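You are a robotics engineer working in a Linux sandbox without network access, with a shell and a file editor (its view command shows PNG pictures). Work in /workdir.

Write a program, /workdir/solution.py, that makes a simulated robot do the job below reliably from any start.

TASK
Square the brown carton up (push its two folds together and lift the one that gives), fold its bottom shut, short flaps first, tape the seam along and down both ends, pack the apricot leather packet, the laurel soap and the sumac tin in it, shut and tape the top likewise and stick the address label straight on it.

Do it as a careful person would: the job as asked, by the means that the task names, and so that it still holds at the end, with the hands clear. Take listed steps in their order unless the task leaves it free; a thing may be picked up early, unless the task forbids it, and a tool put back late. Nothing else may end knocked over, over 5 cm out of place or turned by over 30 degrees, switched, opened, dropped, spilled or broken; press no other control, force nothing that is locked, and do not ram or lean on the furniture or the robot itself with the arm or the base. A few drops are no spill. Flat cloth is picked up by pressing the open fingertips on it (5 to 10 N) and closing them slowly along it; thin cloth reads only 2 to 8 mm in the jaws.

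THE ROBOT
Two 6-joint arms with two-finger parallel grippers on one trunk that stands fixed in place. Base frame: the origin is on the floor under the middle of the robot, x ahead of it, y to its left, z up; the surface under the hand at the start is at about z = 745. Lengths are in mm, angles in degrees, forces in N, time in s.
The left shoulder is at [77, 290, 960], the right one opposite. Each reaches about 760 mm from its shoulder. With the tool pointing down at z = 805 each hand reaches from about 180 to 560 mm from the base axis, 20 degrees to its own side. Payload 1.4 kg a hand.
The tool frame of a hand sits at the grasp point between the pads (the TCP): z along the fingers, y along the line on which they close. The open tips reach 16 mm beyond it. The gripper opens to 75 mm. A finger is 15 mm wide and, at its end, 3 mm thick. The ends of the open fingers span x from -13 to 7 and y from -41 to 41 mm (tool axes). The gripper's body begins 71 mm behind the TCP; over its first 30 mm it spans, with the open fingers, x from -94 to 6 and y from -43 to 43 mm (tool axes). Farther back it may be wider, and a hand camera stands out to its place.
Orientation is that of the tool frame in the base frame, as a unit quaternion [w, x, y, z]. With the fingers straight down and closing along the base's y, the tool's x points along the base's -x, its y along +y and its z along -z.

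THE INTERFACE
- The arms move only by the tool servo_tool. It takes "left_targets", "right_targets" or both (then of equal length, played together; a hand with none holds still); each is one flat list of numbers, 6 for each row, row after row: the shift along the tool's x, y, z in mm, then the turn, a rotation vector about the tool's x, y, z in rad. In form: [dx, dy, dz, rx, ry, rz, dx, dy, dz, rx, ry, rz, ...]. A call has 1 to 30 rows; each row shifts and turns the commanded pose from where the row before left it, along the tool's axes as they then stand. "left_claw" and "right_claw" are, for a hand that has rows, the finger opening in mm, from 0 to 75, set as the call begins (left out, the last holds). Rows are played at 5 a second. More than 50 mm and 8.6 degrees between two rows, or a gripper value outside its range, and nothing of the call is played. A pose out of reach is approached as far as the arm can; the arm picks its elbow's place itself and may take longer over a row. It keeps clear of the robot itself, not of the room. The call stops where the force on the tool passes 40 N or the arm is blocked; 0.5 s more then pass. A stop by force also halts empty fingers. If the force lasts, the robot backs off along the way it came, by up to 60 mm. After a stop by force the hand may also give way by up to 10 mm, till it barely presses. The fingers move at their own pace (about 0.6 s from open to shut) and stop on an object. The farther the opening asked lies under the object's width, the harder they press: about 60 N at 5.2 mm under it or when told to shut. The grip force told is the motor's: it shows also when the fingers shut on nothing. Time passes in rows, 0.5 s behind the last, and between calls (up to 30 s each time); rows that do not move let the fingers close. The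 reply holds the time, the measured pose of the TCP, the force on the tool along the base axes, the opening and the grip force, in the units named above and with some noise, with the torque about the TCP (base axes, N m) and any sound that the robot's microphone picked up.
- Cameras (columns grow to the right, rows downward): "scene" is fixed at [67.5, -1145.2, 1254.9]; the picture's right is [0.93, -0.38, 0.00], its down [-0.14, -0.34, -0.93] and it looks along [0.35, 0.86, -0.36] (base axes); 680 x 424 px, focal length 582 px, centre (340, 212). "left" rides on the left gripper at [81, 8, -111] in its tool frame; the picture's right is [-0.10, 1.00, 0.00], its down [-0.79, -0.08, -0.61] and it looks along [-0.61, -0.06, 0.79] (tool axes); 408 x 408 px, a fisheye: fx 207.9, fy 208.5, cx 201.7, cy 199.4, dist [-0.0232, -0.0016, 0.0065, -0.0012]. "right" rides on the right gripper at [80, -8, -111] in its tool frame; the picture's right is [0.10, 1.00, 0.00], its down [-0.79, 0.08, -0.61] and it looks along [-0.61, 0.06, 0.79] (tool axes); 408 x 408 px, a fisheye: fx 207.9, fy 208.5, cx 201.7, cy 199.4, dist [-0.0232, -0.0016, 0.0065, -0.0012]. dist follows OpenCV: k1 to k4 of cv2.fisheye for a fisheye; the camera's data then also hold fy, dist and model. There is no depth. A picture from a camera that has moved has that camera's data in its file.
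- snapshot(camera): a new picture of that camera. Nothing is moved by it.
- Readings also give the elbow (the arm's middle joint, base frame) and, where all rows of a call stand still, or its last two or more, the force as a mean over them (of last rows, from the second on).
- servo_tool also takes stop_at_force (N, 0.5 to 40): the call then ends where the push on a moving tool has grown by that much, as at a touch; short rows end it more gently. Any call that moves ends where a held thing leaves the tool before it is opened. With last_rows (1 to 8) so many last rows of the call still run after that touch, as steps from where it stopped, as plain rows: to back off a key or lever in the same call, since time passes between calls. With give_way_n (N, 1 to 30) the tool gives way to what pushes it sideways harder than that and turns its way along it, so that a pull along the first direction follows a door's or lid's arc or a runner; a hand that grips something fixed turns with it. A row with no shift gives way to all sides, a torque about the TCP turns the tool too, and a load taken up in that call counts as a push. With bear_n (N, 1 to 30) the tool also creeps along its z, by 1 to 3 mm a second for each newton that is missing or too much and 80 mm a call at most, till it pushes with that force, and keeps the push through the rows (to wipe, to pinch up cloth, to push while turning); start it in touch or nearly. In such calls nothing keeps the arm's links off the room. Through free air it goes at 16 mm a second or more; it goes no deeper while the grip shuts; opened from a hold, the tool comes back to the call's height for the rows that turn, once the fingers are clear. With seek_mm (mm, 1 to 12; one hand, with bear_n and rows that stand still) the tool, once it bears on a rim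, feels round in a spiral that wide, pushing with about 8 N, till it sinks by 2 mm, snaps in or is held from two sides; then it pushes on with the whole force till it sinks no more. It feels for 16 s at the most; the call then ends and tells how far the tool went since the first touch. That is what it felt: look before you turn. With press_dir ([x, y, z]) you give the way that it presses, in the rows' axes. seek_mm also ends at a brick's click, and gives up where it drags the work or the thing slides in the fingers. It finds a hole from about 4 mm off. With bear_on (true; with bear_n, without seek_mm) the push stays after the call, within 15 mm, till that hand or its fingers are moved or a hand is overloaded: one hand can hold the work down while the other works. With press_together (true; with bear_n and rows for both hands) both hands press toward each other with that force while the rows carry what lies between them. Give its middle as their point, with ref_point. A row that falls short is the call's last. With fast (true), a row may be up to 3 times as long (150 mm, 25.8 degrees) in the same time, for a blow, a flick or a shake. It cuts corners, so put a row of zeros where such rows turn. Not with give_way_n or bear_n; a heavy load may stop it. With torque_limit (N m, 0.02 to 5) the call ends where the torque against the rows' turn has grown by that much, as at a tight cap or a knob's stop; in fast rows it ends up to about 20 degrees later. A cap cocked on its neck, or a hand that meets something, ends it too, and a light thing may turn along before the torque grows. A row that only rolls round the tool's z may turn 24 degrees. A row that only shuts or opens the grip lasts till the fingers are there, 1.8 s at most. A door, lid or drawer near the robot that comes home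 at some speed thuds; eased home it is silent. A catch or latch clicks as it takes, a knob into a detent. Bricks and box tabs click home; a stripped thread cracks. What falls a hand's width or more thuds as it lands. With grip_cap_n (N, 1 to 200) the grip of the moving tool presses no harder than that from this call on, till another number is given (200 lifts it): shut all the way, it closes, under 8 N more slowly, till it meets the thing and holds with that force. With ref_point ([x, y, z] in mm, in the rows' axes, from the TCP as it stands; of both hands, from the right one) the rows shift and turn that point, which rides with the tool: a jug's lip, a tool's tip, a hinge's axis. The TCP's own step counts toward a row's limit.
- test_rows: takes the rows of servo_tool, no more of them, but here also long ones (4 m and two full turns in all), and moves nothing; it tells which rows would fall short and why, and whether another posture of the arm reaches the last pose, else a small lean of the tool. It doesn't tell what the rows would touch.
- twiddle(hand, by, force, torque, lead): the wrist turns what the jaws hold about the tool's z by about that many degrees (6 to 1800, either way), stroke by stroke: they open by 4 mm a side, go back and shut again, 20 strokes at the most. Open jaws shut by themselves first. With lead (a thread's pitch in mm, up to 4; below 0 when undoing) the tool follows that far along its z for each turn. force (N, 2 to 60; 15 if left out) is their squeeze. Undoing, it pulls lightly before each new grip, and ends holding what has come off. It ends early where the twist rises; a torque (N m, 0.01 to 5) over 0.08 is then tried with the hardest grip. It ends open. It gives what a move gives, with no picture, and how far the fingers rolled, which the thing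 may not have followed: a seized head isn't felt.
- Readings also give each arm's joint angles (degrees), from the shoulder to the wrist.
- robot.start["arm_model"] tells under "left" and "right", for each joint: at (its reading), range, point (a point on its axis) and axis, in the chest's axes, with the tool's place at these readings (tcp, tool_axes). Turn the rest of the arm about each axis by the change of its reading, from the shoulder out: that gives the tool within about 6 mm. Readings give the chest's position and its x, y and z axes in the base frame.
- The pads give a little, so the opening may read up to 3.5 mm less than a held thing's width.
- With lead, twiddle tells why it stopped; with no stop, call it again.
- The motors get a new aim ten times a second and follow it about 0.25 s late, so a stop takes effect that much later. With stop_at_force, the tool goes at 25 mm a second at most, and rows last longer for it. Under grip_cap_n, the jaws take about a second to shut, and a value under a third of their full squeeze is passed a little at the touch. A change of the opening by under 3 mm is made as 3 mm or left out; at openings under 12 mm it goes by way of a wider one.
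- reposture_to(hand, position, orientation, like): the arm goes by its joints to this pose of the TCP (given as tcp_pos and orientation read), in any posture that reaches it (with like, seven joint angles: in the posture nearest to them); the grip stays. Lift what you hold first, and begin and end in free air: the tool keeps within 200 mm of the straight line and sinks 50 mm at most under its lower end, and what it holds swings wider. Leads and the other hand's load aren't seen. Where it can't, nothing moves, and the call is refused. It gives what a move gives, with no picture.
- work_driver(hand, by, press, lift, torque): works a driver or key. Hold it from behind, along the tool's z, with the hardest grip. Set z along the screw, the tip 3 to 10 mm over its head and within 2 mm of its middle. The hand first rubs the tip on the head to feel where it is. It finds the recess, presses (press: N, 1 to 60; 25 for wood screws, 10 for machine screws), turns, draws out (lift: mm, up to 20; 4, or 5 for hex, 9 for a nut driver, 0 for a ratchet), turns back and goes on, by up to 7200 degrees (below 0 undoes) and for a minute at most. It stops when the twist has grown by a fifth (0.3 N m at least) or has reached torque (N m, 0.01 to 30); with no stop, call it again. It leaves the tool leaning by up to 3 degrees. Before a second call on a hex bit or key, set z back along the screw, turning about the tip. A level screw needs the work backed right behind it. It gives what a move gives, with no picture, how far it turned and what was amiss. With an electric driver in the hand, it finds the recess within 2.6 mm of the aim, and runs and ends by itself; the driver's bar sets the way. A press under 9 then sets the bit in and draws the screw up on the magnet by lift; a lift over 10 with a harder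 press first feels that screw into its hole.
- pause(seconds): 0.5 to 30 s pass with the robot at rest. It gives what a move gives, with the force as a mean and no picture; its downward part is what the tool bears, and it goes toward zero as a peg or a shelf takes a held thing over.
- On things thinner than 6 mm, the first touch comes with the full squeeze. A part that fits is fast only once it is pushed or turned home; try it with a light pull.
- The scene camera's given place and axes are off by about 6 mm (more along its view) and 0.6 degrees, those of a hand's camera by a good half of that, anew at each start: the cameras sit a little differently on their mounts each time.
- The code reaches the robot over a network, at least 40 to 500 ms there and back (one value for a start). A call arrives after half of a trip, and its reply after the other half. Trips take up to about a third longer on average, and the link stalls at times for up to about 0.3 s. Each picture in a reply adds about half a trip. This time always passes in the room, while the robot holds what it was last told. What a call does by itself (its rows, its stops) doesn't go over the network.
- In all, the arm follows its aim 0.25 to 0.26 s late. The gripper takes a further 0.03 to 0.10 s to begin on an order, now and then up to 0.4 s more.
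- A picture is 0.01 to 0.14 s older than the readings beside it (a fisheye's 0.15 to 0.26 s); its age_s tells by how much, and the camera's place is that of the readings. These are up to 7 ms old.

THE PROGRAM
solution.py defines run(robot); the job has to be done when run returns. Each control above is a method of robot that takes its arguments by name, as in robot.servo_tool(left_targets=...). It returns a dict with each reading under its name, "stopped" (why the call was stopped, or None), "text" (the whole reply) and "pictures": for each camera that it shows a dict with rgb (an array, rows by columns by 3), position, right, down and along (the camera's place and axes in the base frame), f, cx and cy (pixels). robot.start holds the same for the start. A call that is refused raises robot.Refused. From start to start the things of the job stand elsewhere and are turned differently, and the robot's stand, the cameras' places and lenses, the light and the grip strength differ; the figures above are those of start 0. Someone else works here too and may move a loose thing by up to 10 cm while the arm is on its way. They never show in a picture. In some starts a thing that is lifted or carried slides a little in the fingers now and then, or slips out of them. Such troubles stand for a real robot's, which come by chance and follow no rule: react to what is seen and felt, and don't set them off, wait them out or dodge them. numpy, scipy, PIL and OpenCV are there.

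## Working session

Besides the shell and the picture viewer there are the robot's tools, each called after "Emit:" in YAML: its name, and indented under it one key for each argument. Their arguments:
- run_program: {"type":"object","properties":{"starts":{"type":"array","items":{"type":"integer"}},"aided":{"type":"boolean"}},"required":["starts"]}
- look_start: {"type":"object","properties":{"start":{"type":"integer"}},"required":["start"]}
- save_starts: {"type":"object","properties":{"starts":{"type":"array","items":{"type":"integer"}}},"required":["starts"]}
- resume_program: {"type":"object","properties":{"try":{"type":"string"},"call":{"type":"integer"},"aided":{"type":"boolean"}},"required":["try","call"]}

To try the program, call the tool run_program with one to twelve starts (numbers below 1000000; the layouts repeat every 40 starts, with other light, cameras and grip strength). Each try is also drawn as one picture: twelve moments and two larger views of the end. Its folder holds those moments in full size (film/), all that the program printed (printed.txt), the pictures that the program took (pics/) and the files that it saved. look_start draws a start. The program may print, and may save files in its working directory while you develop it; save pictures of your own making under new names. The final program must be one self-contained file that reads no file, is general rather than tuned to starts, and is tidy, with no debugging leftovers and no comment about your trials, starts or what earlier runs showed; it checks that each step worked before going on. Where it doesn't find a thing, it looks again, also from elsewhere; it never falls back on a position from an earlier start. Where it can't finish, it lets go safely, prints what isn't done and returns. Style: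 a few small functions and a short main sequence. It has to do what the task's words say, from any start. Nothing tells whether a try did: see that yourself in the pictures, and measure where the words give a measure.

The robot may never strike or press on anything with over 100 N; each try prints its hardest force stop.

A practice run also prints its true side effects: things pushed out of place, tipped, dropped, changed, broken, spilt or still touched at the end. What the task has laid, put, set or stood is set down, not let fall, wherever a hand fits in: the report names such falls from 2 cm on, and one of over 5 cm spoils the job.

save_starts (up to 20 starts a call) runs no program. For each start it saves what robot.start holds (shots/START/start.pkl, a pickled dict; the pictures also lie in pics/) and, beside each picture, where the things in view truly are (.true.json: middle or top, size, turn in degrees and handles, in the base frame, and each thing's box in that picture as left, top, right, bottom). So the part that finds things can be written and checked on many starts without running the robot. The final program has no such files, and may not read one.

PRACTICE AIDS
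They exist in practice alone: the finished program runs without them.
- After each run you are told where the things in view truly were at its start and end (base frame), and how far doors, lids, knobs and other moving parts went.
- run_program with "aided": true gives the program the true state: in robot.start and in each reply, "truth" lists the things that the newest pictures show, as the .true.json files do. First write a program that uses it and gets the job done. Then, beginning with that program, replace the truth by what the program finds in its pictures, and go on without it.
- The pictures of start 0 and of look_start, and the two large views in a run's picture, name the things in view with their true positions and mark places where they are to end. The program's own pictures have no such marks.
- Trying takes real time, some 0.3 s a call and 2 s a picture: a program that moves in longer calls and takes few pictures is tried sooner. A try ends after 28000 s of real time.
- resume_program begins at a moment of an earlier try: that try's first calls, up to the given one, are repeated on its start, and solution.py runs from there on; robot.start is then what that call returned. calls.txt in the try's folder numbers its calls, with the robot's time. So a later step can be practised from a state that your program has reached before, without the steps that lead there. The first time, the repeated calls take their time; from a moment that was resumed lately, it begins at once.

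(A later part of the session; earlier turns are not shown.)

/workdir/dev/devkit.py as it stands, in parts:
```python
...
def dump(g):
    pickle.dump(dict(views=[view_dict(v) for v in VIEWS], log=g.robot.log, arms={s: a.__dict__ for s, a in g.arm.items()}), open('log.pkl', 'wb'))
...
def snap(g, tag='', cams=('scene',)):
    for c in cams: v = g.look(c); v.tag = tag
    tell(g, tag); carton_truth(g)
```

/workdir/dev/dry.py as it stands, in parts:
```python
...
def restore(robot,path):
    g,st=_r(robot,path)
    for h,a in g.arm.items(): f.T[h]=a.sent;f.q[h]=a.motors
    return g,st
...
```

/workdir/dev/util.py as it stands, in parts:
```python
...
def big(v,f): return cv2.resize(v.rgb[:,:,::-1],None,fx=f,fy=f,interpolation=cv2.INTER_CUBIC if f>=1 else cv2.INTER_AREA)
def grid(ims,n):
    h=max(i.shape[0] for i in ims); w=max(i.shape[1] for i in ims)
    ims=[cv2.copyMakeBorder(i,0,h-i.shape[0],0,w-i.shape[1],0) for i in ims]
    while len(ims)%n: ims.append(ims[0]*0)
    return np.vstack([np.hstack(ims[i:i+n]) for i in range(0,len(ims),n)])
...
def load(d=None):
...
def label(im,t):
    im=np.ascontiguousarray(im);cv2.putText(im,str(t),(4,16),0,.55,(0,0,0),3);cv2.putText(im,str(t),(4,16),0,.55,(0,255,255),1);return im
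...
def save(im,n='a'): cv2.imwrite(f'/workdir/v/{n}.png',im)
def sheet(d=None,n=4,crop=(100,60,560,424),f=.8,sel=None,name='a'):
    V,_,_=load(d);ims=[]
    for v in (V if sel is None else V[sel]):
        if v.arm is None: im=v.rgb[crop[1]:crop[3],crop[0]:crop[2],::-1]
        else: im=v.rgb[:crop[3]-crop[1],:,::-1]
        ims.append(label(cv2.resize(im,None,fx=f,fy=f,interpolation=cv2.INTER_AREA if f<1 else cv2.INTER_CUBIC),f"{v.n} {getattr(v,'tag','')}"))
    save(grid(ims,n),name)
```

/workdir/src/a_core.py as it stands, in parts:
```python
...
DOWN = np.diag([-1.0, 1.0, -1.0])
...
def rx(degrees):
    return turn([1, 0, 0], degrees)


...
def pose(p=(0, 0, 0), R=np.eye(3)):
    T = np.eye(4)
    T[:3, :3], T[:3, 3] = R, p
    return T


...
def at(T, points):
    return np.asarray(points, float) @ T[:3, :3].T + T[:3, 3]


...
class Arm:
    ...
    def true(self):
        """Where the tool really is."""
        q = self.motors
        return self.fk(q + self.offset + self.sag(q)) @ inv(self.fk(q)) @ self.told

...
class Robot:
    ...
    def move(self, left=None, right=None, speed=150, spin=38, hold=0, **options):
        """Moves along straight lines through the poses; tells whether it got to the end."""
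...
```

```bash
cd /workdir; cat src/a_core.py; cat src/b_survey.py; cat dev/devkit.py; cat dev/e6.py; cat dev/mk.sh; cat dev/util.py
```

```text
"""Erects a flat carton, tapes its bottom, packs it, tapes its top and labels it."""
import cv2
import numpy as np
from scipy.optimize import least_squares
from scipy.spatial.transform import Rotation

SIDES = ("left", "right")
TABLE = 745.0
UP = np.array([0.0, 0.0, 1.0])
DOWN = np.diag([-1.0, 1.0, -1.0])


class Trouble(Exception):
    """A step did not work and could not be put right."""


# ---------------------------------------------------------------- geometry

def unit(v):
    v = np.asarray(v, float)
    return v / np.linalg.norm(v)


def turn(axis, degrees):
    return cv2.Rodrigues(unit(axis) * np.radians(degrees))[0]


def rx(degrees):
    return turn([1, 0, 0], degrees)


def ry(degrees):
    return turn([0, 1, 0], degrees)


def rz(degrees):
    return turn([0, 0, 1], degrees)


def pose(p=(0, 0, 0), R=np.eye(3)):
    T = np.eye(4)
    T[:3, :3], T[:3, 3] = R, p
    return T


def inv(T):
    return pose(-T[:3, :3].T @ T[:3, 3], T[:3, :3].T)


def at(T, points):
    return np.asarray(points, float) @ T[:3, :3].T + T[:3, 3]


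def shifted(T, by):
    return pose(T[:3, 3] + by, T[:3, :3])


def rotvec(R):
    return Rotation.from_matrix(R).as_rotvec()


def nudged(T, x):
    """T turned by x[:3] (degrees) and shifted by x[3:], both in its own axes."""
    return T @ pose(x[3:6], cv2.Rodrigues(np.radians(x[:3]))[0])


def blend(A, B, s):
    spin = cv2.Rodrigues(s * rotvec(A[:3, :3].T @ B[:3, :3]))[0]
    return pose(A[:3, 3] + s * (B[:3, 3] - A[:3, 3]), A[:3, :3] @ spin)


def gap(A, B):
    """Distance (mm) and angle (degrees) between two poses."""
    return np.linalg.norm(A[:3, 3] - B[:3, 3]), np.degrees(np.linalg.norm(rotvec(A[:3, :3].T @ B[:3, :3])))


def axes(z, x):
    """The rotation with this z axis, and its x axis as near to x as can be."""
    z = unit(z)
    x = unit(np.asarray(x, float) - z * np.dot(z, x))
    return np.column_stack([x, np.cross(z, x), z])


def heading(v):
    return np.degrees(np.arctan2(v[1], v[0]))


def wrap(degrees, period=360):
    return (degrees + period / 2) % period - period / 2


# ---------------------------------------------------------------- arms

class Arm:
    """Kinematics of one arm, with the difference between its motors and its links."""

    JOINTS = [0, 1, 3, 4, 5, 6]
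    FLEX = np.array([0, 0.058, 0.06, 0.37, 0.66, 0])  # degrees per N m
    PLAY = np.array([0, 0, 0, 0.09, 0.08, 0])

    def __init__(self, start, side):
        model = start["arm_model"][side]
        self.side = side
        self.zero, self.range, self.point, self.axis = (
            np.array(model[key], float)[self.JOINTS] for key in ("at", "range", "point", "axis"))
        self.axis /= np.linalg.norm(self.axis, axis=1, keepdims=True)
        self.tool = pose(model["tcp"], axes(model["tool_axes"][2], model["tool_axes"][0]))
        self.chest = pose(start["chest position"], axes(start["chest axes"][2], start["chest axes"][0]))
        self.offset = np.zeros(6)
        self.mount = np.zeros(6)
        self.reread(start)

    def chain(self, q):
        """The tool's pose, and a point and the direction of every joint's axis."""
        T, points, dirs = self.chest, np.empty((6, 3)), np.empty((6, 3))
        for i, angle in enumerate(np.radians(q - self.zero)):
            points[i], dirs[i] = T[:3, :3] @ self.point[i] + T[:3, 3], T[:3, :3] @ self.axis[i]
            R = cv2.Rodrigues(self.axis[i] * angle)[0]
            T = T @ pose(self.point[i] - R @ self.point[i], R)
        return T @ self.tool, points, dirs

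    def fk(self, q):
        return self.chain(q)[0]

    def ik(self, T, q):
        """Joint angles for the pose, starting from q, and by how much they miss it."""
        low, high = (self.range + self.offset[:, None] + [2.5, -2.5]).T
        for _ in range(40):
            F, points, dirs = self.chain(q)
            miss = np.r_[T[:3, 3] - F[:3, 3], 200 * cv2.Rodrigues(T[:3, :3] @ F[:3, :3].T)[0].ravel()]
            if np.linalg.norm(miss) < 0.1:
                break
            J = np.vstack([np.cross(dirs, F[:3, 3] - points).T, 200 * dirs.T])
            step = np.degrees(np.linalg.solve(J.T @ J + 20 * np.eye(6), J.T @ miss))
            q, before = np.clip(q + step * min(1, 25 / np.abs(step).max()), low, high), q
            if np.abs(q - before).max() < 0.003:
                break
        return q, np.linalg.norm(miss)

    def sag(self, q):
        """How far the links bend under their own weight, in degrees at each joint."""
        F, p, dirs = self.chain(q)
        centres = np.array([(p[1] + p[2]) / 2, (p[2] + p[3]) / 2, p[4], p[5], at(F, [-44, 0, -100])])
        weights = np.outer([1.5, 1.0, 0.45, 0.4, 0.6], -9.81e-3 * UP)
        torque = np.array([np.cross(centres[max(j - 1, 0):] - p[j], weights[max(j - 1, 0):]).sum(0) @ dirs[j]
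                           for j in range(6)])
        return self.FLEX * torque + self.PLAY * np.tanh(torque / 0.08)

    def read(self, reply):
        w, x, y, z = reply[self.side + "_orientation"]
        self.told = pose(reply[self.side + "_tcp_pos"], Rotation.from_quat([x, y, z, w]).as_matrix())
        self.motors = np.array(reply[self.side + "_joint angles"], float)[self.JOINTS]
        self.force = np.array(reply.get(self.side + "_mean force", reply[self.side + "_wrist_force"]), float)
        self.width = reply[self.side + "_grip_width"]

    def reread(self, reply):
        """Takes the measured pose as the commanded one, as the robot does after a stop."""
        self.read(reply)
        self.sent = self.told
        self.rebase()

    def rebase(self):
        self.q = self.motors + self.offset + self.sag(self.motors)
        self.goal = self.true()

    def true(self):
        """Where the tool really is."""
        q = self.motors
        return self.fk(q + self.offset + self.sag(q)) @ inv(self.fk(q)) @ self.told

    def order(self, q):
        """The pose to command so that the links take the angles q."""
        return self.fk(q - self.offset - self.sag(q))


class Robot:
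    """Moves the hands through true poses."""

    def __init__(self, robot):
        self.robot = robot
        self.arm = {side: Arm(robot.start, side) for side in SIDES}
        self.reply = robot.start

    def move(self, left=None, right=None, speed=150, spin=38, hold=0, **options):
        """Moves along straight lines through the poses; tells whether it got to the end."""
        ways = {s: w if isinstance(w, list) else [w] for s, w in zip(SIDES, (left, right)) if w is not None}
        now = {s: self.arm[s].goal for s in ways}
        rows = {s: [] for s in ways}
        for i in range(max(map(len, ways.values()))):
            to = {s: w[min(i, len(w) - 1)] for s, w in ways.items()}
            n = int(np.ceil(max(5 * max(np.divide(gap(now[s], to[s]), (speed, spin))) for s in ways) - 0.01)) or 1
            for s in ways:
                rows[s] += [blend(now[s], to[s], (k + 1) / n) for k in range(n)]
            now = to
        return self.play({s: self.solve(s, r + r[-1:] * hold) for s, r in rows.items()}, options)

    def solve(self, side, poses):
        arm, rows = self.arm[side], []
        q = arm.q
        for T in poses:
            q, miss = arm.ik(T, q)
            if miss > 12:
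                raise Trouble(f"the {side} hand cannot reach {T[:3, 3].round()}")
            rows.append(q)
        return rows

    def swing(self, left=None, right=None, hold=0, **options):
        """Moves through free air by the joints, to poses or to joint angles."""
        ends = {s: self.posture(s, w) if np.ndim(w) == 2 else np.array(w, float)
                for s, w in zip(SIDES, (left, right)) if w is not None}
        n = int(max(np.abs(q - self.arm[s].q).max() for s, q in ends.items()) / 8) + 1
        return self.play({s: list(np.linspace(self.arm[s].q, q, n + 1)[1:]) + [q] * hold for s, q in ends.items()},
                         options)

    def posture(self, side, T):
        arm = self.arm[side]
        for seed in (arm.q, *([20, 10, 90, 50, 90, roll] for roll in (0.0, 90.0, -90.0))):
            q, miss = arm.ik(T, np.array(seed))
            if miss < 3:
                return q
        raise Trouble(f"the {side} hand cannot reach {T[:3, 3].round()}")

    def play(self, rows, options):
        """Sends rows of joint angles, split into steps and calls that the servo accepts."""
        steps = {s: [] for s in rows}
        last = {s: (self.arm[s].q, self.arm[s].sent) for s in rows}
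        for row in zip(*rows.values()):
            ends = {s: (q, self.arm[s].order(q)) for s, q in zip(rows, row)}
            n = int(max(max(np.divide(gap(last[s][1], ends[s][1]), (46, 8))) for s in rows)) + 1
            for s in rows:
                between = np.linspace(last[s][0], ends[s][0], n + 1)[1:-1]
                steps[s] += [(q, self.arm[s].order(q)) for q in between] + [ends[s]]
            last = ends
        count = len(next(iter(steps.values())))
        for first in range(0, count, 30):
            call = dict(options)
            for s in rows:
                arm, call[s + "_targets"] = self.arm[s], []
                for arm.q, T in steps[s][first:first + 30]:
                    D, arm.sent = inv(arm.sent) @ T, T
                    call[s + "_targets"] += [*map(float, D[:3, 3]), *map(float, rotvec(D[:3, :3]))]
                arm.goal = arm.fk(arm.q)
            if not self.take(self.robot.servo_tool(**call), rows):
                return False
        return True

    def take(self, reply, moved):
        self.reply = reply
        cut_short = bool(reply["stopped"]) or "out of reach" in reply["text"]
        for side, arm in self.arm.items():
            (arm.reread if cut_short and side in moved else arm.read)(reply)
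        return not cut_short

    def grip(self, side, width, rows=4, **options):
        self.move(**{side: self.arm[side].goal, side + "_claw": float(width)}, hold=rows - 1, **options)
        return self.arm[side].width

    def settle(self, side, T, within=1.5):
        """Moves to the pose in free air and makes up for the joints' friction."""
        arm = self.arm[side]
        self.move(**{side: T})
        for _ in range(2):
            off, tilt = gap(arm.true(), T)
            if off > within or tilt > 1:
                self.move(**{side: arm.goal @ inv(arm.true()) @ T})

    def look(self, name):
        picture = self.robot.snapshot(camera=name)["pictures"][name]
        return View(picture, self.arm.get(name))


# ---------------------------------------------------------------- cameras

class View:
    """A picture with its camera; a hand's camera follows the arm's calibration."""

    def __init__(self, picture, arm=None):
        self.rgb = np.ascontiguousarray(picture["rgb"])
        self.f = np.array([picture["f"], picture.get("fy", picture["f"])])
        self.c = np.array([picture["cx"], picture["cy"]])
        self.k = np.r_[picture["dist"][::-1], 1] if picture.get("model") == "fisheye" else None
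        self.T = pose(picture["position"], axes(picture["along"], picture["right"]))
        self.arm = arm
        if arm:
            self.q, self.opening = arm.motors + arm.sag(arm.motors), arm.width
            self.on_tool = inv(arm.fk(arm.motors)) @ self.T
            self.place()

    def place(self):
        self.hand = self.arm.fk(self.q + self.arm.offset)
        self.T = nudged(self.hand @ self.on_tool, self.arm.mount)

    def pixels(self, points):
        X = (np.asarray(points, float) - self.T[:3, 3]) @ self.T[:3, :3]
        if self.k is None:
            return X[..., :2] / np.maximum(X[..., 2:], 1e-3) * self.f + self.c
        r = np.linalg.norm(X[..., :2], axis=-1, keepdims=True) + 1e-9
        angle = np.minimum(np.arctan2(r, X[..., 2:]), 1.5)
        return X[..., :2] / r * angle * np.polyval(self.k, angle ** 2) * self.f + self.c

    def bearings(self, uv):
        """Unit rays in the camera's own axes."""
        m = (np.asarray(uv, float) - self.c) / self.f
        r = np.linalg.norm(m, axis=-1, keepdims=True) + 1e-9
        angle = np.arctan(r) if self.k is None else r
        for _ in range(0 if self.k is None else 5):
            angle = r / np.polyval(self.k, angle ** 2)
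        return np.concatenate([m / r * np.sin(angle), np.cos(angle)], -1)

    def on_level(self, uv, z):
        ray = self.bearings(uv) @ self.T[:3, :3].T
        return self.T[:3, 3] + ray * (z - self.T[2, 3]) / np.minimum(ray[..., 2:], -1e-3)

    def clear(self):
        """1 where the picture shows the room rather than the hand or the lens's rim."""
        mask = np.ones(self.rgb.shape[:2], np.uint8)
        if self.arm:
            rows, cols = np.indices(mask.shape)
            mask[np.hypot(cols - self.c[0], rows - self.c[1]) > 212] = 0
            y = self.opening / 2
            parts = [[(x, s * w, z) for x, z, thick in ((9, 18, 6), (-15, 18, 6), (10, -66, 34), (-96, -66, 30))
                      for w in (y - 3, y + thick)] for s in (-1, 1)]
            parts.append([(x, w, z) for x in (12, -96) for w in (-48, 48) for z in (-60, -100)])
            parts.append([(x, w, z) for x in (-6, -80) for w in (-34, 34) for z in (-90, -200)])
            for corners in map(np.array, parts):
                cloud = np.linspace(corners[:, None], corners[None], 5).reshape(-1, 3)
                cv2.fillConvexPoly(mask, cv2.convexHull(self.pixels(at(self.hand, cloud)).astype(np.int32)), 0)
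        return mask


# ---------------------------------------------------------------- calibration

def matched_rays(views):
    """Features seen in two views: the views' indices and the ray in each."""
    sift, found = cv2.SIFT_create(contrastThreshold=0.012, enable_precise_upscale=True), []
    for view in views:
        mask = cv2.erode(view.clear(), np.ones((9, 9), np.uint8))
        keys, d = sift.detectAndCompute(cv2.cvtColor(view.rgb, cv2.COLOR_RGB2GRAY), mask)
        small = np.array([key.size < 9 for key in keys])
        found.append((view.bearings([key.pt for key in keys])[small], np.sqrt(d / d.sum(1, keepdims=True))[small]))
    out = []
    for i, (a, da) in enumerate(found):
        for j, (b, db) in enumerate(found[:i]):
            dist = np.sqrt(np.maximum(2 - 2 * da @ db.T, 0))
            k, two = dist.argmin(1), np.partition(dist, 1, axis=1)[:, :2]
            normal = np.cross(unit(views[j].T[:3, 3] - views[i].T[:3, 3]), a @ views[i].T[:3, :3].T)
            good = (two[:, 0] < 0.75 * two[:, 1]) & (dist.argmin(0)[k] == np.arange(len(k)))
            good &= np.abs((normal * (b[k] @ views[j].T[:3, :3].T)).sum(1)) < 0.25
            out += [(i, j, a[m], b[k[m]]) for m in np.flatnonzero(good)]
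    return [np.array(column) for column in zip(*out)]


def calibrate(arms, views):
    """Fits the joints' offsets and the cameras' mounts so that the views agree with each other."""
    i, j, a, b = matched_rays(views)
    spread = np.tile([0.6, 0.3, 0.4, 1.5, 1.5, 4, 0.3, 0.3, 0.3, 3, 3, 6], 2)

    def misfit(x):
        for arm, values in zip(arms, (x * spread).reshape(2, 2, 6)):
            arm.offset, arm.mount = values
        for view in views:
            view.place()
        T = np.array([view.T for view in views])
        ra, rb = np.einsum("nij,nj->ni", T[i, :3, :3], a), np.einsum("nij,nj->ni", T[j, :3, :3], b)
        na, nb = (np.cross(T[j, :3, 3] - T[i, :3, 3], r) for r in (ra, rb))
        return 208 * (na * rb).sum(1) / np.sqrt((na ** 2).sum(1) + (nb ** 2).sum(1))

    x = np.zeros(24)
    for scale in (12, 6, 3, 2, 1, 1, 0.6, 0.6, 0.6):
        r = misfit(x)
        J = np.column_stack([(misfit(x + 1e-3 * e) - r) / 1e-3 for e in np.eye(24)])
        step = np.zeros(24)
        for _ in range(6):
            w = 1 / (1 + ((r + J @ step) / scale) ** 2) / (3 * scale) ** 2
            step = -np.linalg.solve(J.T * w @ J + np.eye(24), J.T * w @ r + x)
        x += step
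    agreeing = np.count_nonzero(np.abs(misfit(x)) < 1)
    for arm in arms:
        arm.rebase()
    return agreeing


SURVEY = [[0, 9, 99, 72, 90, 0], [2, 33, 68, 78, 90, 80], [10, 23, 91, 58, 125, 32], [20, -3, 117, 14, 105, 11],
          [38, 22, 88, 58, 97, 38], [36, 14, 96, 52, 80, -55], [10, 22, 84, 73, 90, -95], [14, 3, 119, 46, 52, -12]]


def survey(bot):
    """Looks over the table from several postures and calibrates the arms on these views."""
    views = []
    for k in range(len(SURVEY)):
        bot.swing(left=SURVEY[k - 4], right=SURVEY[k], hold=2)
        views += [bot.look(side) for side in SIDES]
    agreeing = calibrate(list(bot.arm.values()), views)
    return views, agreeing

# ---- development only
import pickle, os, time
np.set_printoptions(precision=1, suppress=True, linewidth=200)
class Spy:
    """counts calls, logs replies"""
    def __init__(s, robot): s.r = robot; s.start = robot.start; s.n = 0; s.log = []; s.Refused = getattr(robot, 'Refused', Exception)
    def __getattr__(s, name):
        def call(**a):
            r = getattr(s.r, name)(**a); s.n += 1; s.last = r
            s.log.append((s.n, name, {k: v for k, v in r.items() if k != 'pictures'}))
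            if r.get('stopped') or 'out of reach' in r['text']: print('  call', s.n, 'STOP', r['stopped'] or [l for l in r['text'].split('\n') if 'reach' in l])
            for l in r['text'].split('\n'):
                if 'sound' in l or 'heard' in l or 'microphone' in l: print('  call', s.n, l)
            return r
        return call
VIEWS = []
_look = Robot.look
def _spy_look(self, name):
    v = _look(self, name); v.n = self.robot.n; v.name = name; v.truth = self.robot.last.get('truth'); v.hands = {s: a.true() for s, a in self.arm.items()}
    VIEWS.append(v); return v
Robot.look = _spy_look
def view_dict(v):
    d = dict(v.__dict__); d['arm'] = v.arm.side if v.arm else None; return d
def dump(g):
    pickle.dump(dict(views=[view_dict(v) for v in VIEWS], log=g.robot.log, arms={s: a.__dict__ for s, a in g.arm.items()}), open('log.pkl', 'wb'))
def checkpoint(g, name, **state):
    pickle.dump(dict(n=g.robot.n, arms={s: dict(a.__dict__) for s, a in g.arm.items()}, state=state), open(f'ck_{name}.pkl', 'wb'))
    print('checkpoint', name, 'at call', g.robot.n)
def restore(robot, path):
    d = pickle.load(open(path, 'rb')); g = Robot.__new__(Robot); g.robot = Spy(robot); g.robot.n = d['n']; g.reply = robot.start; g.arm = {}
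    for s in SIDES:
        g.arm[s] = Arm.__new__(Arm); g.arm[s].__dict__.update(d['arms'][s])
    return g, d['state']
def tell(g, tag=''):
    out = [tag]
    for s, a in g.arm.items():
        out.append(f"{s[0]} {a.true()[:3,3].round()} e{(a.true()[:3,3]-a.goal[:3,3]).round()} F{a.force.round()} w{a.width}")
    print(g.robot.n, *out)
SHORT = {'back bottom flap': 'Bb', 'front bottom flap': 'Fb', 'left bottom flap': 'Lb', 'right bottom flap': 'Rb', 'back top flap': 'Bt', 'front top flap': 'Ft', 'left top flap': 'Lt', 'right top flap': 'Rt', 'left wall': 'L', 'right wall': 'R', 'back wall': 'B'}
KNOWN = {}
def carton_truth(g, tag=''):
    out = []
    for t in g.robot.last.get('truth') or []:
        KNOWN[t['name']] = t
        n = t['name'].replace('brown carton', '').strip()
        if n in SHORT: out.append(f"{SHORT[n]}{t['now']:.0f}")
        elif n == '': out.append(f"C{np.array(t['centre']).astype(int)}y{t['yaw']:.0f}t{t.get('tilt')}")
    print('   ', tag, *sorted(out))
def snap(g, tag='', cams=('scene',)):
    for c in cams: v = g.look(c); v.tag = tag
    tell(g, tag); carton_truth(g)
def tip(p, R, y=0.0):
    return pose(np.asarray(p, float) - R @ [-1, y, 16], R)
def run(robot):
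    g, st = restore(robot, '/workdir/runs/008_start18/ck_survey.pkl')
    try:
        g.swing(left=pose([330, 280, 930], DOWN), right=tip([450, -150, 800], DOWN))
        g.settle('right', tip([450, -150, 766], DOWN))
        g.move(right=tip([450, -150, 738], DOWN), speed=50)
        g.move(right=tip([385, -115, 738], DOWN), speed=60); tell(g)
        p = g.arm['right'].true()
        g.move(right=[p, shifted(p, [0, 0, 40])]); snap(g, 'dragged')
        t = KNOWN['brown carton back wall']['centre']
        C = np.array([t[0], t[1] + 150, 745.]); print(C)
        RR = rx(25) @ DOWN
        g.move(left=tip(C + [0, 125, 60], DOWN), right=tip(C + [0, -272, 60], RR, -31), left_claw=0, right_claw=60)
        g.settle('left', tip(C + [0, 120, 15], DOWN)); g.settle('right', tip(C + [0, -270, 15], RR, -31)); tell(g)
        g.move(left=tip(C + [0, 120, -8], DOWN), right=tip(C + [0, -270, -8], RR, -31), speed=40); snap(g, 'down')
        checkpoint(g, 'folds', C=C)
        g.move(left=tip(C + [0, 108, -8], DOWN), right=tip(C + [0, -250, -6], RR, -31), speed=30); snap(g, 'pushed')
        for th in (10, 20, 40, 60, 75, 90):
            a = np.radians(th)
            g.move(left=tip(C + [0, 108 - 150 * (1 - np.cos(a)), -8], rx(-max(0, th - 45) * .9) @ DOWN), right=tip(C + [0, -253, 150 * np.sin(a) - th / 3], rx(25 + th / 4.5) @ DOWN, -31), speed=50); snap(g, th)
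        checkpoint(g, 'square', C=C)
        g.move(right=shifted(g.arm['right'].goal, [0, -50, 60]), speed=50, hold=5); snap(g, 'released')
    finally: dump(g)
#!/bin/bash
# mk.sh exp.py : solution.py = src + devkit + experiment
cd /workdir; cat src/[a-y]_*.py dev/devkit.py "$@" > solution.py
import sys,json,glob,os
for _f in sorted(glob.glob('/workdir/src/[a-y]_*.py')): exec(compile(open(_f).read(),_f,'exec'))
import pickle
np.set_printoptions(precision=1, suppress=True, linewidth=200)
def start(st): return pickle.load(open(f'/workdir/shots/{st%40}/start.pkl','rb'))
def truth(st):
    T={}
    for c in ('scene','left','right'):
        for t in json.load(open(f'/workdir/shots/{st%40}/pics/000_{c}.true.json'))['things']: T[t['name']]=t
    return T
def line(im,v,A,B,f=1,col=(0,255,0)):
    uv=(v.pixels(np.linspace(A,B,20))+.5)*f-.5
    cv2.polylines(im,[np.round(np.clip(uv,-5000,5000)*16).astype(np.int32)],False,col,1,cv2.LINE_AA,4)
def big(v,f): return cv2.resize(v.rgb[:,:,::-1],None,fx=f,fy=f,interpolation=cv2.INTER_CUBIC if f>=1 else cv2.INTER_AREA)
def grid(ims,n):
    h=max(i.shape[0] for i in ims); w=max(i.shape[1] for i in ims)
    ims=[cv2.copyMakeBorder(i,0,h-i.shape[0],0,w-i.shape[1],0) for i in ims]
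    while len(ims)%n: ims.append(ims[0]*0)
    return np.vstack([np.hstack(ims[i:i+n]) for i in range(0,len(ims),n)])
def lastrun(k=-1): return sorted(glob.glob('/workdir/runs/*_start*'),key=lambda s:(int(s.split('/')[-1].split('_')[0]),os.path.getmtime(s)))[k]
def load(d=None):
    d=d or lastrun()
    if not d.startswith('/'): d=glob.glob('/workdir/runs/'+d+'*')[0]
    L=pickle.load(open(d+'/log.pkl','rb'));arms={}
    for s in SIDES: arms[s]=Arm.__new__(Arm);arms[s].__dict__.update(L['arms'][s])
    V=[]
    for x in L['views']:
        v=View.__new__(View);v.__dict__.update(x);v.arm=arms.get(x['arm']);V.append(v)
    return V,arms,L['log']
def label(im,t):
    im=np.ascontiguousarray(im);cv2.putText(im,str(t),(4,16),0,.55,(0,0,0),3);cv2.putText(im,str(t),(4,16),0,.55,(0,255,255),1);return im
def ortho(v,B,x0,x1,y0,y1,z,res=.5,step=20):
    X,Y=np.meshgrid(np.arange(x0,x1,res),np.arange(y1,y0,-res))
    im=cv2.remap(np.ascontiguousarray(v.rgb[:,:,::-1]),v.pixels(at(B,np.dstack([X,Y,X*0+z]))).astype(np.float32),None,cv2.INTER_CUBIC)
    for x in range(int(np.ceil(x0/step))*step,x1,step):
        for y in range(int(np.ceil(y0/step))*step,y1,step): cv2.circle(im,(int((x-x0)/res),int((y1-y)/res)),2 if x%100==0 and y%100==0 else 1,(255,255,0),-1)
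        cv2.putText(im,str(x),(int((x-x0)/res)-10,10),0,.35,(255,255,255))
    for y in range(int(np.ceil(y0/step))*step,y1,step): cv2.putText(im,str(y),(0,int((y1-y)/res)+4),0,.35,(255,255,255))
    return im
def save(im,n='a'): cv2.imwrite(f'/workdir/v/{n}.png',im)
def sheet(d=None,n=4,crop=(100,60,560,424),f=.8,sel=None,name='a'):
    V,_,_=load(d);ims=[]
    for v in (V if sel is None else V[sel]):
        if v.arm is None: im=v.rgb[crop[1]:crop[3],crop[0]:crop[2],::-1]
        else: im=v.rgb[:crop[3]-crop[1],:,::-1]
        ims.append(label(cv2.resize(im,None,fx=f,fy=f,interpolation=cv2.INTER_AREA if f<1 else cv2.INTER_CUBIC),f"{v.n} {getattr(v,'tag','')}"))
    save(grid(ims,n),name)
```

Emit:
resume_program:
  try: "008_start18"
  call: 25
  aided: true

```text
start 18: the program ran to its end; ended at 64 s after 32 calls; force stops 0; side effects: gun tray was pushed out of place; parcel is still touched; picture: runs/012_start18/film.png
truly, at the start (base frame, mm): apricot leather packet middle [364.0, 280.0, 760.0], turned -90.0 degrees; brown carton inside top [400.0, 2.0, 823.0], turned -90.0 degrees; laurel soap middle [399.0, -300.0, 766.0], turned -88.0 degrees; sumac tin middle [499.0, -301.0, 763.0], turned -92.0 degrees; address label middle [502.0, 279.0, 825.0], turned -90.0 degrees; brown carton back bottom flap middle [356.0, -148.0, 756.0], turned to 0.0 degrees (shut 90.0, open 0.0); brown carton left bottom flap middle [360.0, 37.0, 753.0], turned to 0.0 degrees (shut 90.0, open 0.0); brown carton right bottom flap middle [360.0, -183.0, 749.0], turned to -0.0 degrees (shut 90.0, open 0.0); brown carton front bottom flap middle [356.0, 2.0, 747.0], turned to 0.0 degrees (shut 90.0, open 0.0); brown carton back wall middle [450.0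, -148.0, 756.0], turned to 178.0 degrees (shut 90.0, open 0.0); brown carton left wall middle [450.0, 37.0, 753.0], turned to 2.0 degrees (shut 90.0, open 0.0); label tray middle [459.0, 279.0, 751.0], turned -90.0 degrees; brown carton left top flap middle [540.0, 37.0, 753.0], turned to 0.0 degrees (shut 90.0, open 0.0); brown carton back top flap middle [544.0, -148.0, 756.0], turned to 0.0 degrees (shut 90.0, open 0.0); brown carton right top flap middle [540.0, -183.0, 749.0], turned to -0.0 degrees (shut 90.0, open 0.0); label feeder middle [535.0, 279.0, 787.0], turned -90.0 degrees
truly, at the end (base frame, mm): brown carton middle [397.0, -87.0, 747.0], turned -89.0 degrees; apricot leather packet middle [364.0, 280.0, 760.0], turned -90.0 degrees; brown carton inside top [347.0, -88.0, 823.0], turned -89.0 degrees; laurel soap middle [400.0, -382.0, 766.0], turned -86.0 degrees; sumac tin middle [500.0, -376.0, 763.0], turned -89.0 degrees; address label middle [502.0, 279.0, 825.0], turned -90.0 degrees; brown carton left wall middle [396.0, -52.0, 753.0], turned to 2.0 degrees (shut 90.0, open 0.0); brown carton left top flap middle [486.0, -50.0, 753.0], turned to 0.0 degrees (shut 90.0, open 0.0); brown carton front top flap middle [491.0, -85.0, 747.0], turned to 0.0 degrees (shut 90.0, open 0.0); brown carton left bottom flap middle [306.0, -54.0, 753.0], turned to 0.0 degrees (shut 90.0, open 0.0); brown carton front bottom flap middle [303.0, -89.0, 747.0], turned to 0.0 degrees (shut 90.0, open 0.0); brown carton back wall middle [400.0, -237.0, 756.0], turned to 178.0 degrees (shut 90.0, open 0.0); brown carton back top flap middle [494.0, -235.0, 756.0], turned to 0.0 degrees (shut 90.0, open 0.0); brown carton right top flap middle [491.0, -270.0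, 749.0], turned to -0.0 degrees (shut 90.0, open 0.0); brown carton back bottom flap middle [306.0, -239.0, 756.0], turned to 0.0 degrees (shut 90.0, open 0.0); brown carton right bottom flap middle [311.0, -274.0, 749.0], turned to -0.0 degrees (shut 90.0, open 0.0)
truly, parts that move: brown carton back bottom flap turns from 90 (shut) to 0 (open) degrees: 0 at the start, 0 to 0 on the way, 0 at the end; brown carton left bottom flap turns from 90 (shut) to 0 (open) degrees: 0 at the start, 0 to 0 on the way, 0 at the end; brown carton right bottom flap turns from 90 (shut) to 0 (open) degrees: -0 at the start, -0 to -0 on the way, -0 at the end; brown carton front bottom flap turns from 90 (shut) to 0 (open) degrees: 0 at the start, 0 to 0 on the way, 0 at the end; brown carton back wall turns from 90 (shut) to 0 (open) degrees: 178 at the start, 178 to 178 on the way, 178 at the end; brown carton left wall turns from 90 (shut) to 0 (open) degrees: 2 at the start, 2 to 2 on the way, 2 at the end; brown carton left top flap turns from 90 (shut) to 0 (open) degrees: 0 at the start, 0 to 0 on the way, 0 at the end; brown carton back top flap turns from 90 (shut) to 0 (open) degrees: 0 at the start, 0 to 0 on the way, 0 at the end
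31  l [328. 280. 930.] e[-2.  0. -0.] F[-2. -1. -0.] w75.0 r [ 403. -112.  768.] e[19.  3. 14.] F[6. 1. 7.] w74.9
33 dragged l [328. 280. 930.] e[-2.  0. -0.] F[-0.  1. -1.] w75.0 r [ 403. -111.  805.] e[ 0.  0. -3.] F[ 8.  2. -1.] w75.0
     B178 Bb0 Bt0 C[406  37 747]y-90t0 Fb0 Ft0 L2 Lt0 R2 Rb-0 Rt-0
[406.  37. 745.]
39  l [405. 157. 776.] e[0. 1. 4.] F[-0.  0.  1.] w0.0 r [ 405. -213.  786.] e[ 3. -2.  2.] F[-2.  0.  1.] w60.0
41 down l [406. 156. 757.] e[ 1. -1.  4.] F[ 5. -1.  3.] w0.0 r [ 407. -213.  769.] e[ 2. -1.  5.] F[-2.  0.  5.] w59.9
     B178 Bb0 Bt0 C[406  37 747]y-90t0 Ft0 L2 Lb0 Lt0 R2 Rb-0
checkpoint folds at call 41
43 pushed l [406. 152. 757.] e[1. 7. 4.] F[-0.  2.  2.] w0.0 r [ 407. -202.  769.] e[  2. -10.   3.] F[ 1. -3.  2.] w60.0
     B178 Bb0 Bt0 C[406  38 747]y-90t0 Ft0 L2 Lb0 Lt0 R2 Rb-0
45 10 l [406. 150. 757.] e[1. 7. 4.] F[ 3. -0.  0.] w0.0 r [ 405. -197.  793.] e[-0. -1. -3.] F[ 1.  0. -1.] w60.0
     B178 Bt0 C[405  45 747]y-90t0 Ft0 L2 Lb0 Lt0 R2 Rb-0 Rt-0
47 20 l [404. 142. 757.] e[-1.  6.  4.] F[-2.  1.  1.] w0.0 r [ 405. -196.  815.] e[ 0.  1. -4.] F[ 1.  0. -2.] w60.0
     B178 Bt0 C[404  37 747]y-90t0 Ft0 L2 Lb0 Lt0 R2 Rb-0 Rt-0
49 40 l [404. 120. 757.] e[-1. 10.  4.] F[-2.  3.  2.] w0.0 r [ 403. -198.  855.] e[-2.  1. -3.] F[-5.  0. -1.] w60.0
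     B178 Bt0 C[404  16 747]y-90t0 Fb0 Ft0 L2 Lb0 Lt0 R2 Rb-0 Rt-0
51 60 l [405. 107. 757.] e[-0. 33.  4.] F[-1.  8.  5.] w0.0 r [ 405. -201.  883.] e[-0.  0. -4.] F[-1.  0. -1.] w60.0
     B178 Bt0 C[404   2 747]y-91t0 Fb0 Ft0 L2 Lb0 Lt0 Rb-0 Rt-0
53 75 l [411.  66. 756.] e[ 6. 25.  5.] F[-6.  9.  7.] w0.0 r [ 405. -204.  894.] e[-0. -0. -4.] F[-0.  1.  0.] w60.0
     B178 Bb0 Bt0 C[410 -43 747]y-92t0 Fb0 Ft0 L2 Lb0 Lt0 Rb-0
55 90 l [419.  26. 755.] e[14. 20.  5.] F[-1.  9.  8.] w0.0 r [ 406. -206.  898.] e[ 1. -1. -0.] F[-8.  3. -1.] w60.0
     B178 Bb0 Bt0 C[397 -87 747]y-89t0 Fb0 Ft0 L2 Lb0 Lt0 Rb-0 Rt-0
checkpoint square at call 55
57 released l [419.  25. 755.] e[14. 20.  6.] F[0. 8. 6.] w0.0 r [ 404. -254.  959.] e[-1.  1.  0.] F[-2.  1. -1.] w60.0
     B178 Bb0 Bt0 C[397 -87 747]y-89t0 Fb0 Ft0 L2 Lb0 Lt0 Rb-0 Rt-0
```

```bash
cd /workdir/dev; python3 -c "from util import *; sheet()"
```

```text
(no output)
```

View /workdir/v/a.png

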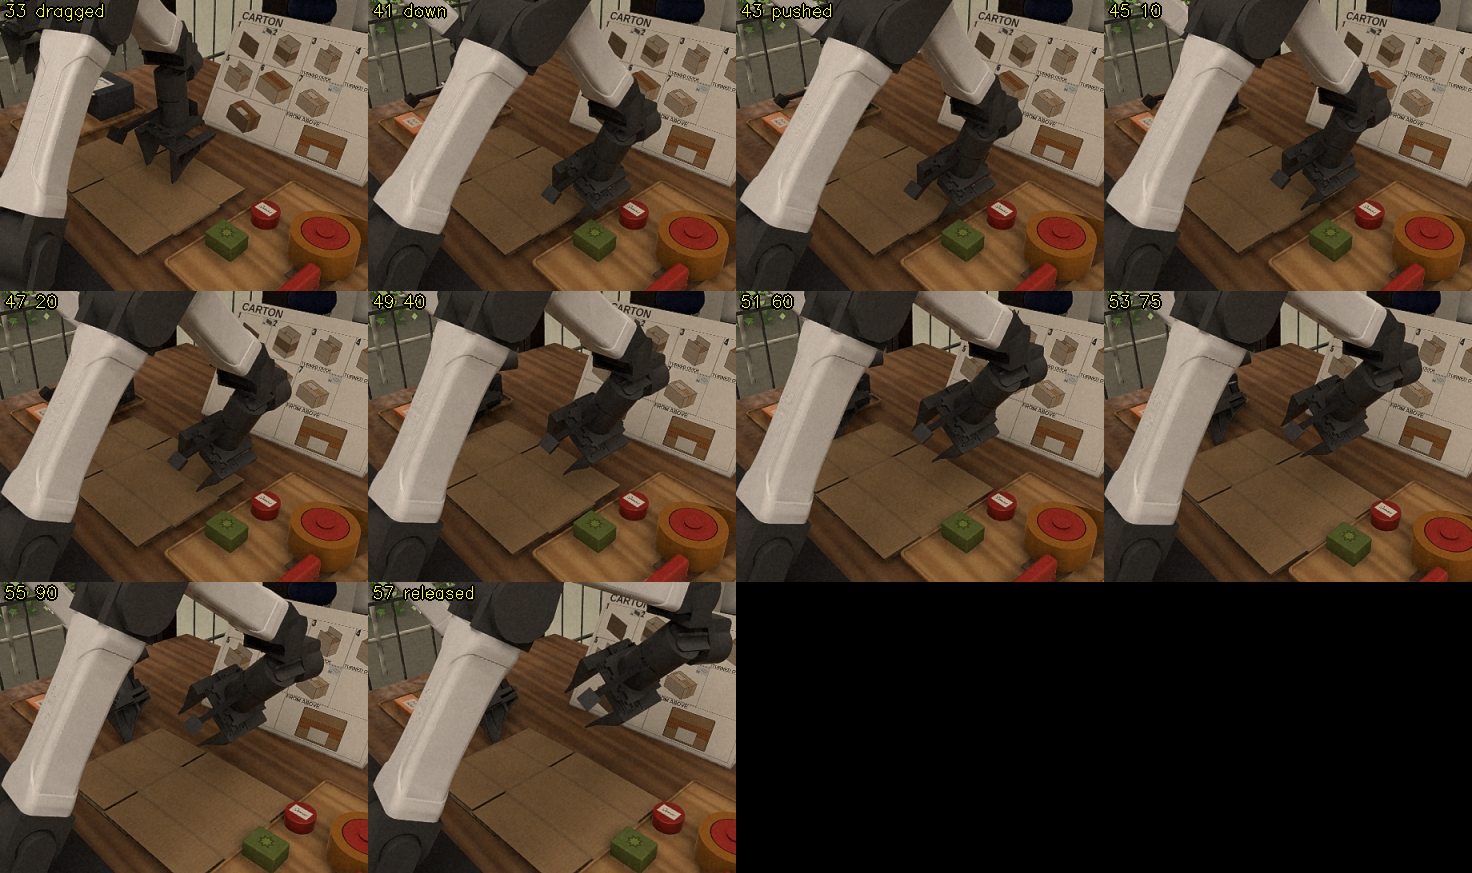

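```bash
cd /workdir; cat > dev/e8.py <<'E'
def tip(p, R, y=0.0):
    return pose(np.asarray(p, float) - R @ [-1, y, 16], R)
def run(robot):
    g, st = restore(robot, '/workdir/runs/012_start18/ck_folds.pkl'); C = st['C']
    H = ('left', 'right')
    try:
        RR = rx(35) @ DOWN
        g.move(left=tip(C + [0, 122, -22], DOWN), right=tip(C + [0, -274, -22], RR, -31), speed=40); snap(g, 'down', H)
        zl = at(g.arm['left'].true(), [-1, 0, 16])[2] - 745; zr = at(g.arm['right'].true(), [-1, -31, 16])[2] - 745; print(zl, zr)
        g.move(left=tip(C + [0, 100, zl-10], DOWN), right=tip(C + [0, -240, zr-10], RR, -31), speed=30); snap(g, 'pushed', H)
        for th in (5, 15, 30):
            a = np.radians(th)
            g.move(left=tip(C + [0, 100 - 150 * (1 - np.cos(a)), zl-10], rx(-max(0, th - 45) * .9) @ DOWN), right=tip(C + [0, -240, zr + 150 * np.sin(a)], RR, -31), speed=50); snap(g, th, H)
    finally: dump(g)
E
dev/mk.sh dev/e8.py; cat dev/dry.py; python3 dev/dry.py 18 | tail -5
```

```text
"""Dry run: kinematic stand-in for the robot, to catch unreachable poses."""
import sys,pickle,json,numpy as np,os
from scipy.spatial.transform import Rotation as Rot
ns={}; exec(compile(open('/workdir/solution.py').read(),'solution','exec'),ns)
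ns['calibrate']=lambda a,v:9999
class Fake:
    def __init__(s,st):
        s.start=pickle.load(open(f'/workdir/shots/{st%40}/start.pkl','rb')); s.r=dict(s.start)
        s.K={h:ns['Arm'](s.start,h) for h in ('left','right')}
        s.T={h:s.K[h].told for h in s.K}; s.q={h:s.K[h].zero.copy() for h in s.K}
    def servo_tool(s,**a):
        r=dict(s.r,pictures={},text='')
        for h in s.K:
            for row in np.reshape(a.get(h+'_targets',[]),(-1,6)):
                assert np.linalg.norm(row[:3])<50 and np.linalg.norm(row[3:])<np.radians(8.6),row
                s.T[h]=s.T[h]@ns['pose'](row[:3],Rot.from_rotvec(row[3:]).as_matrix())
                s.q[h],e=s.K[h].ik(s.T[h],s.q[h])
                if e>6: print('DRY: short',h,s.T[h][:3,3],s.q[h],round(e))
            x,y,z,w=Rot.from_matrix(s.T[h][:3,:3]).as_quat()
            r[h+'_tcp_pos']=s.T[h][:3,3].copy(); r[h+'_orientation']=[w,x,y,z]; r[h+'_joint angles']=np.insert(s.q[h],2,0)
        s.r=r; return r
    def snapshot(s,camera): return dict(pictures={camera:s.start['pictures'][camera]},text='',stopped=None)
    def pause(s,seconds): return s.r
ns['KNOWN'].update({'brown carton back wall':{'centre':[390,-115,756]}})
f=Fake(int(sys.argv[1]))
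_r=ns['restore']
def restore(robot,path):
    g,st=_r(robot,path)
    for h,a in g.arm.items(): f.T[h]=a.sent;f.q[h]=a.motors
    return g,st
ns['restore']=restore
os.chdir('/tmp'); ns['run'](f)
    
53 15 l [405. 132. 729.] e[-0.  0. -0.] F[0. 0. 0.] w75.0 r [ 405. -187.  793.] e[-0. -0. -0.] F[-0. -0. -1.] w75.0
    
56 30 l [405. 117. 729.] e[-0.  0. -0.] F[0. 0. 0.] w75.0 r [ 405. -187.  829.] e[-0. -0. -0.] F[-0. -0. -1.] w75.0
    
```

Emit:
resume_program:
  try: "012_start18"
  call: 41
  aided: true

```text
start 18: the program ran to its end; ended at 58 s after 15 calls; force stops 0; side effects: parcel right is still touched; parcel left is still touched; picture: runs/013_start18/film.png
truly, at the start (base frame, mm): apricot leather packet middle [364.0, 280.0, 760.0], turned -90.0 degrees; brown carton inside top [400.0, 2.0, 823.0], turned -90.0 degrees; laurel soap middle [399.0, -300.0, 766.0], turned -88.0 degrees; sumac tin middle [499.0, -301.0, 763.0], turned -92.0 degrees; address label middle [502.0, 279.0, 825.0], turned -90.0 degrees; brown carton back bottom flap middle [356.0, -148.0, 756.0], turned to 0.0 degrees (shut 90.0, open 0.0); brown carton left bottom flap middle [360.0, 37.0, 753.0], turned to 0.0 degrees (shut 90.0, open 0.0); brown carton right bottom flap middle [360.0, -183.0, 749.0], turned to -0.0 degrees (shut 90.0, open 0.0); brown carton front bottom flap middle [356.0, 2.0, 747.0], turned to 0.0 degrees (shut 90.0, open 0.0); brown carton back wall middle [450.0, -148.0, 756.0], turned to 178.0 degrees (shut 90.0, open 0.0); brown carton left wall middle [450.0, 37.0, 753.0], turned to 2.0 degrees (shut 90.0, open 0.0); label tray middle [459.0, 279.0, 751.0], turned -90.0 degrees; brown carton left top flap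 middle [540.0, 37.0, 753.0], turned to 0.0 degrees (shut 90.0, open 0.0); brown carton back top flap middle [544.0, -148.0, 756.0], turned to 0.0 degrees (shut 90.0, open 0.0); brown carton right top flap middle [540.0, -183.0, 749.0], turned to -0.0 degrees (shut 90.0, open 0.0); label feeder middle [535.0, 279.0, 787.0], turned -90.0 degrees
truly, at the end (base frame, mm): brown carton middle [402.0, 45.0, 768.0], turned -90.0 degrees; apricot leather packet middle [364.0, 280.0, 760.0], turned -90.0 degrees; brown carton inside top [353.0, 60.0, 843.0], turned -90.0 degrees; laurel soap middle [399.0, -300.0, 766.0], turned -88.0 degrees; sumac tin middle [499.0, -301.0, 763.0], turned -92.0 degrees; address label middle [502.0, 279.0, 825.0], turned -90.0 degrees; brown carton right wall middle [401.0, -137.0, 805.0], turned to 2.0 degrees (shut 90.0, open 0.0); brown carton left wall middle [403.0, 80.0, 767.0], turned to 2.0 degrees (shut 90.0, open 0.0); brown carton right top flap middle [491.0, -137.0, 805.0], turned to -0.0 degrees (shut 90.0, open 0.0); brown carton back wall middle [401.0, -101.0, 805.0], turned to 178.0 degrees (shut 90.0, open 0.0); brown carton left top flap middle [493.0, 80.0, 767.0], turned to 0.0 degrees (shut 90.0, open 0.0); brown carton back top flap middle [495.0, -101.0, 805.0], turned to 0.0 degrees (shut 90.0, open 0.0); brown carton left bottom flap middle [313.0, 81.0, 767.0], turned to 0.0 degrees (shut 90.0, open 0.0); brown carton right bottom flap middle [311.0, -136.0, 805.0], turned to -0.0 degrees (shut 90.0, open 0.0); label tray middle [459.0, 279.0, 751.0], turned -90.0 degrees; brown carton front top flap middle [496.0, 44.0, 768.0], turned to 0.0 degrees (shut 90.0, open 0.0)
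truly, parts that move: brown carton back bottom flap turns from 90 (shut) to 0 (open) degrees: 0 at the start, 0 to 0 on the way, 0 at the end; brown carton left bottom flap turns from 90 (shut) to 0 (open) degrees: 0 at the start, 0 to 0 on the way, 0 at the end; brown carton right bottom flap turns from 90 (shut) to 0 (open) degrees: -0 at the start, -0 to -0 on the way, -0 at the end; brown carton front bottom flap turns from 90 (shut) to 0 (open) degrees: 0 at the start, 0 to 0 on the way, 0 at the end; brown carton back wall turns from 90 (shut) to 0 (open) degrees: 178 at the start, 178 to 178 on the way, 178 at the end; brown carton left wall turns from 90 (shut) to 0 (open) degrees: 2 at the start, 2 to 2 on the way, 2 at the end; brown carton left top flap turns from 90 (shut) to 0 (open) degrees: 0 at the start, 0 to 0 on the way, 0 at the end; brown carton back top flap turns from 90 (shut) to 0 (open) degrees: 0 at the start, 0 to 0 on the way, 0 at the end
44 down l [407. 158. 756.] e[ 2. -1. 17.] F[-1.  0.  9.] w0.0 r [ 409. -215.  776.] e[ 4.  5. 23.] F[4. 0. 8.] w59.5
     B178 Bb0 Bt0 C[406  37 747]y-90t0 L2 Lb0 Lt0 R2 Rb-0 Rt-0
-4.795066171275721 0.027990334715127574
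47 pushed l [406. 152. 757.] e[ 1. 15. 11.] F[-1.  4.  4.] w0.0 r [ 412. -195.  772.] e[ 7. -8.  7.] F[ 5. -5.  4.] w60.0
     B178 Bt0 C[405  49 747]y-89t0 Ft0 L2 Lb0 Lt0 R2 Rb-0 Rt-0
50 5 l [406. 152. 757.] e[ 1. 16. 11.] F[-3.  4.  5.] w0.0 r [ 408. -195.  781.] e[ 3. -8. -8.] F[ 2. -4. -1.] w60.2
     B178 Bt0 C[404  49 749]y-90t1 Ft0 L2 Lb0 Lt0 R2 Rb-0 Rt-0
53 15 l [406. 151. 757.] e[ 1. 19. 10.] F[-3.  7.  6.] w0.0 r [ 405. -194.  807.] e[ 0. -8. -8.] F[-0. -2. -1.] w60.0
     B178 Bt0 C[403  49 756]y-91t5 Ft0 L2 Lb0 Lt0 R2 Rb-0 Rt-0
56 30 l [405. 146. 757.] e[ 0. 29. 10.] F[-2.  8.  5.] w0.0 r [ 406. -194.  844.] e[ 1. -8. -7.] F[ 0. -2. -2.] w60.0
     B178 Bt0 C[402  45 768]y-90t11 Ft0 L2 Lb0 Lt0 R2 Rb-0 Rt-0
```

```bash
cd /workdir/dev; python3 -c "
from util import *
V,_,_=load()
save(grid([label(big(v,1.0)[100:400,20:388],f'{v.n} {v.name} {v.tag}') for v in V],4))"
```

```text
(no output)
```

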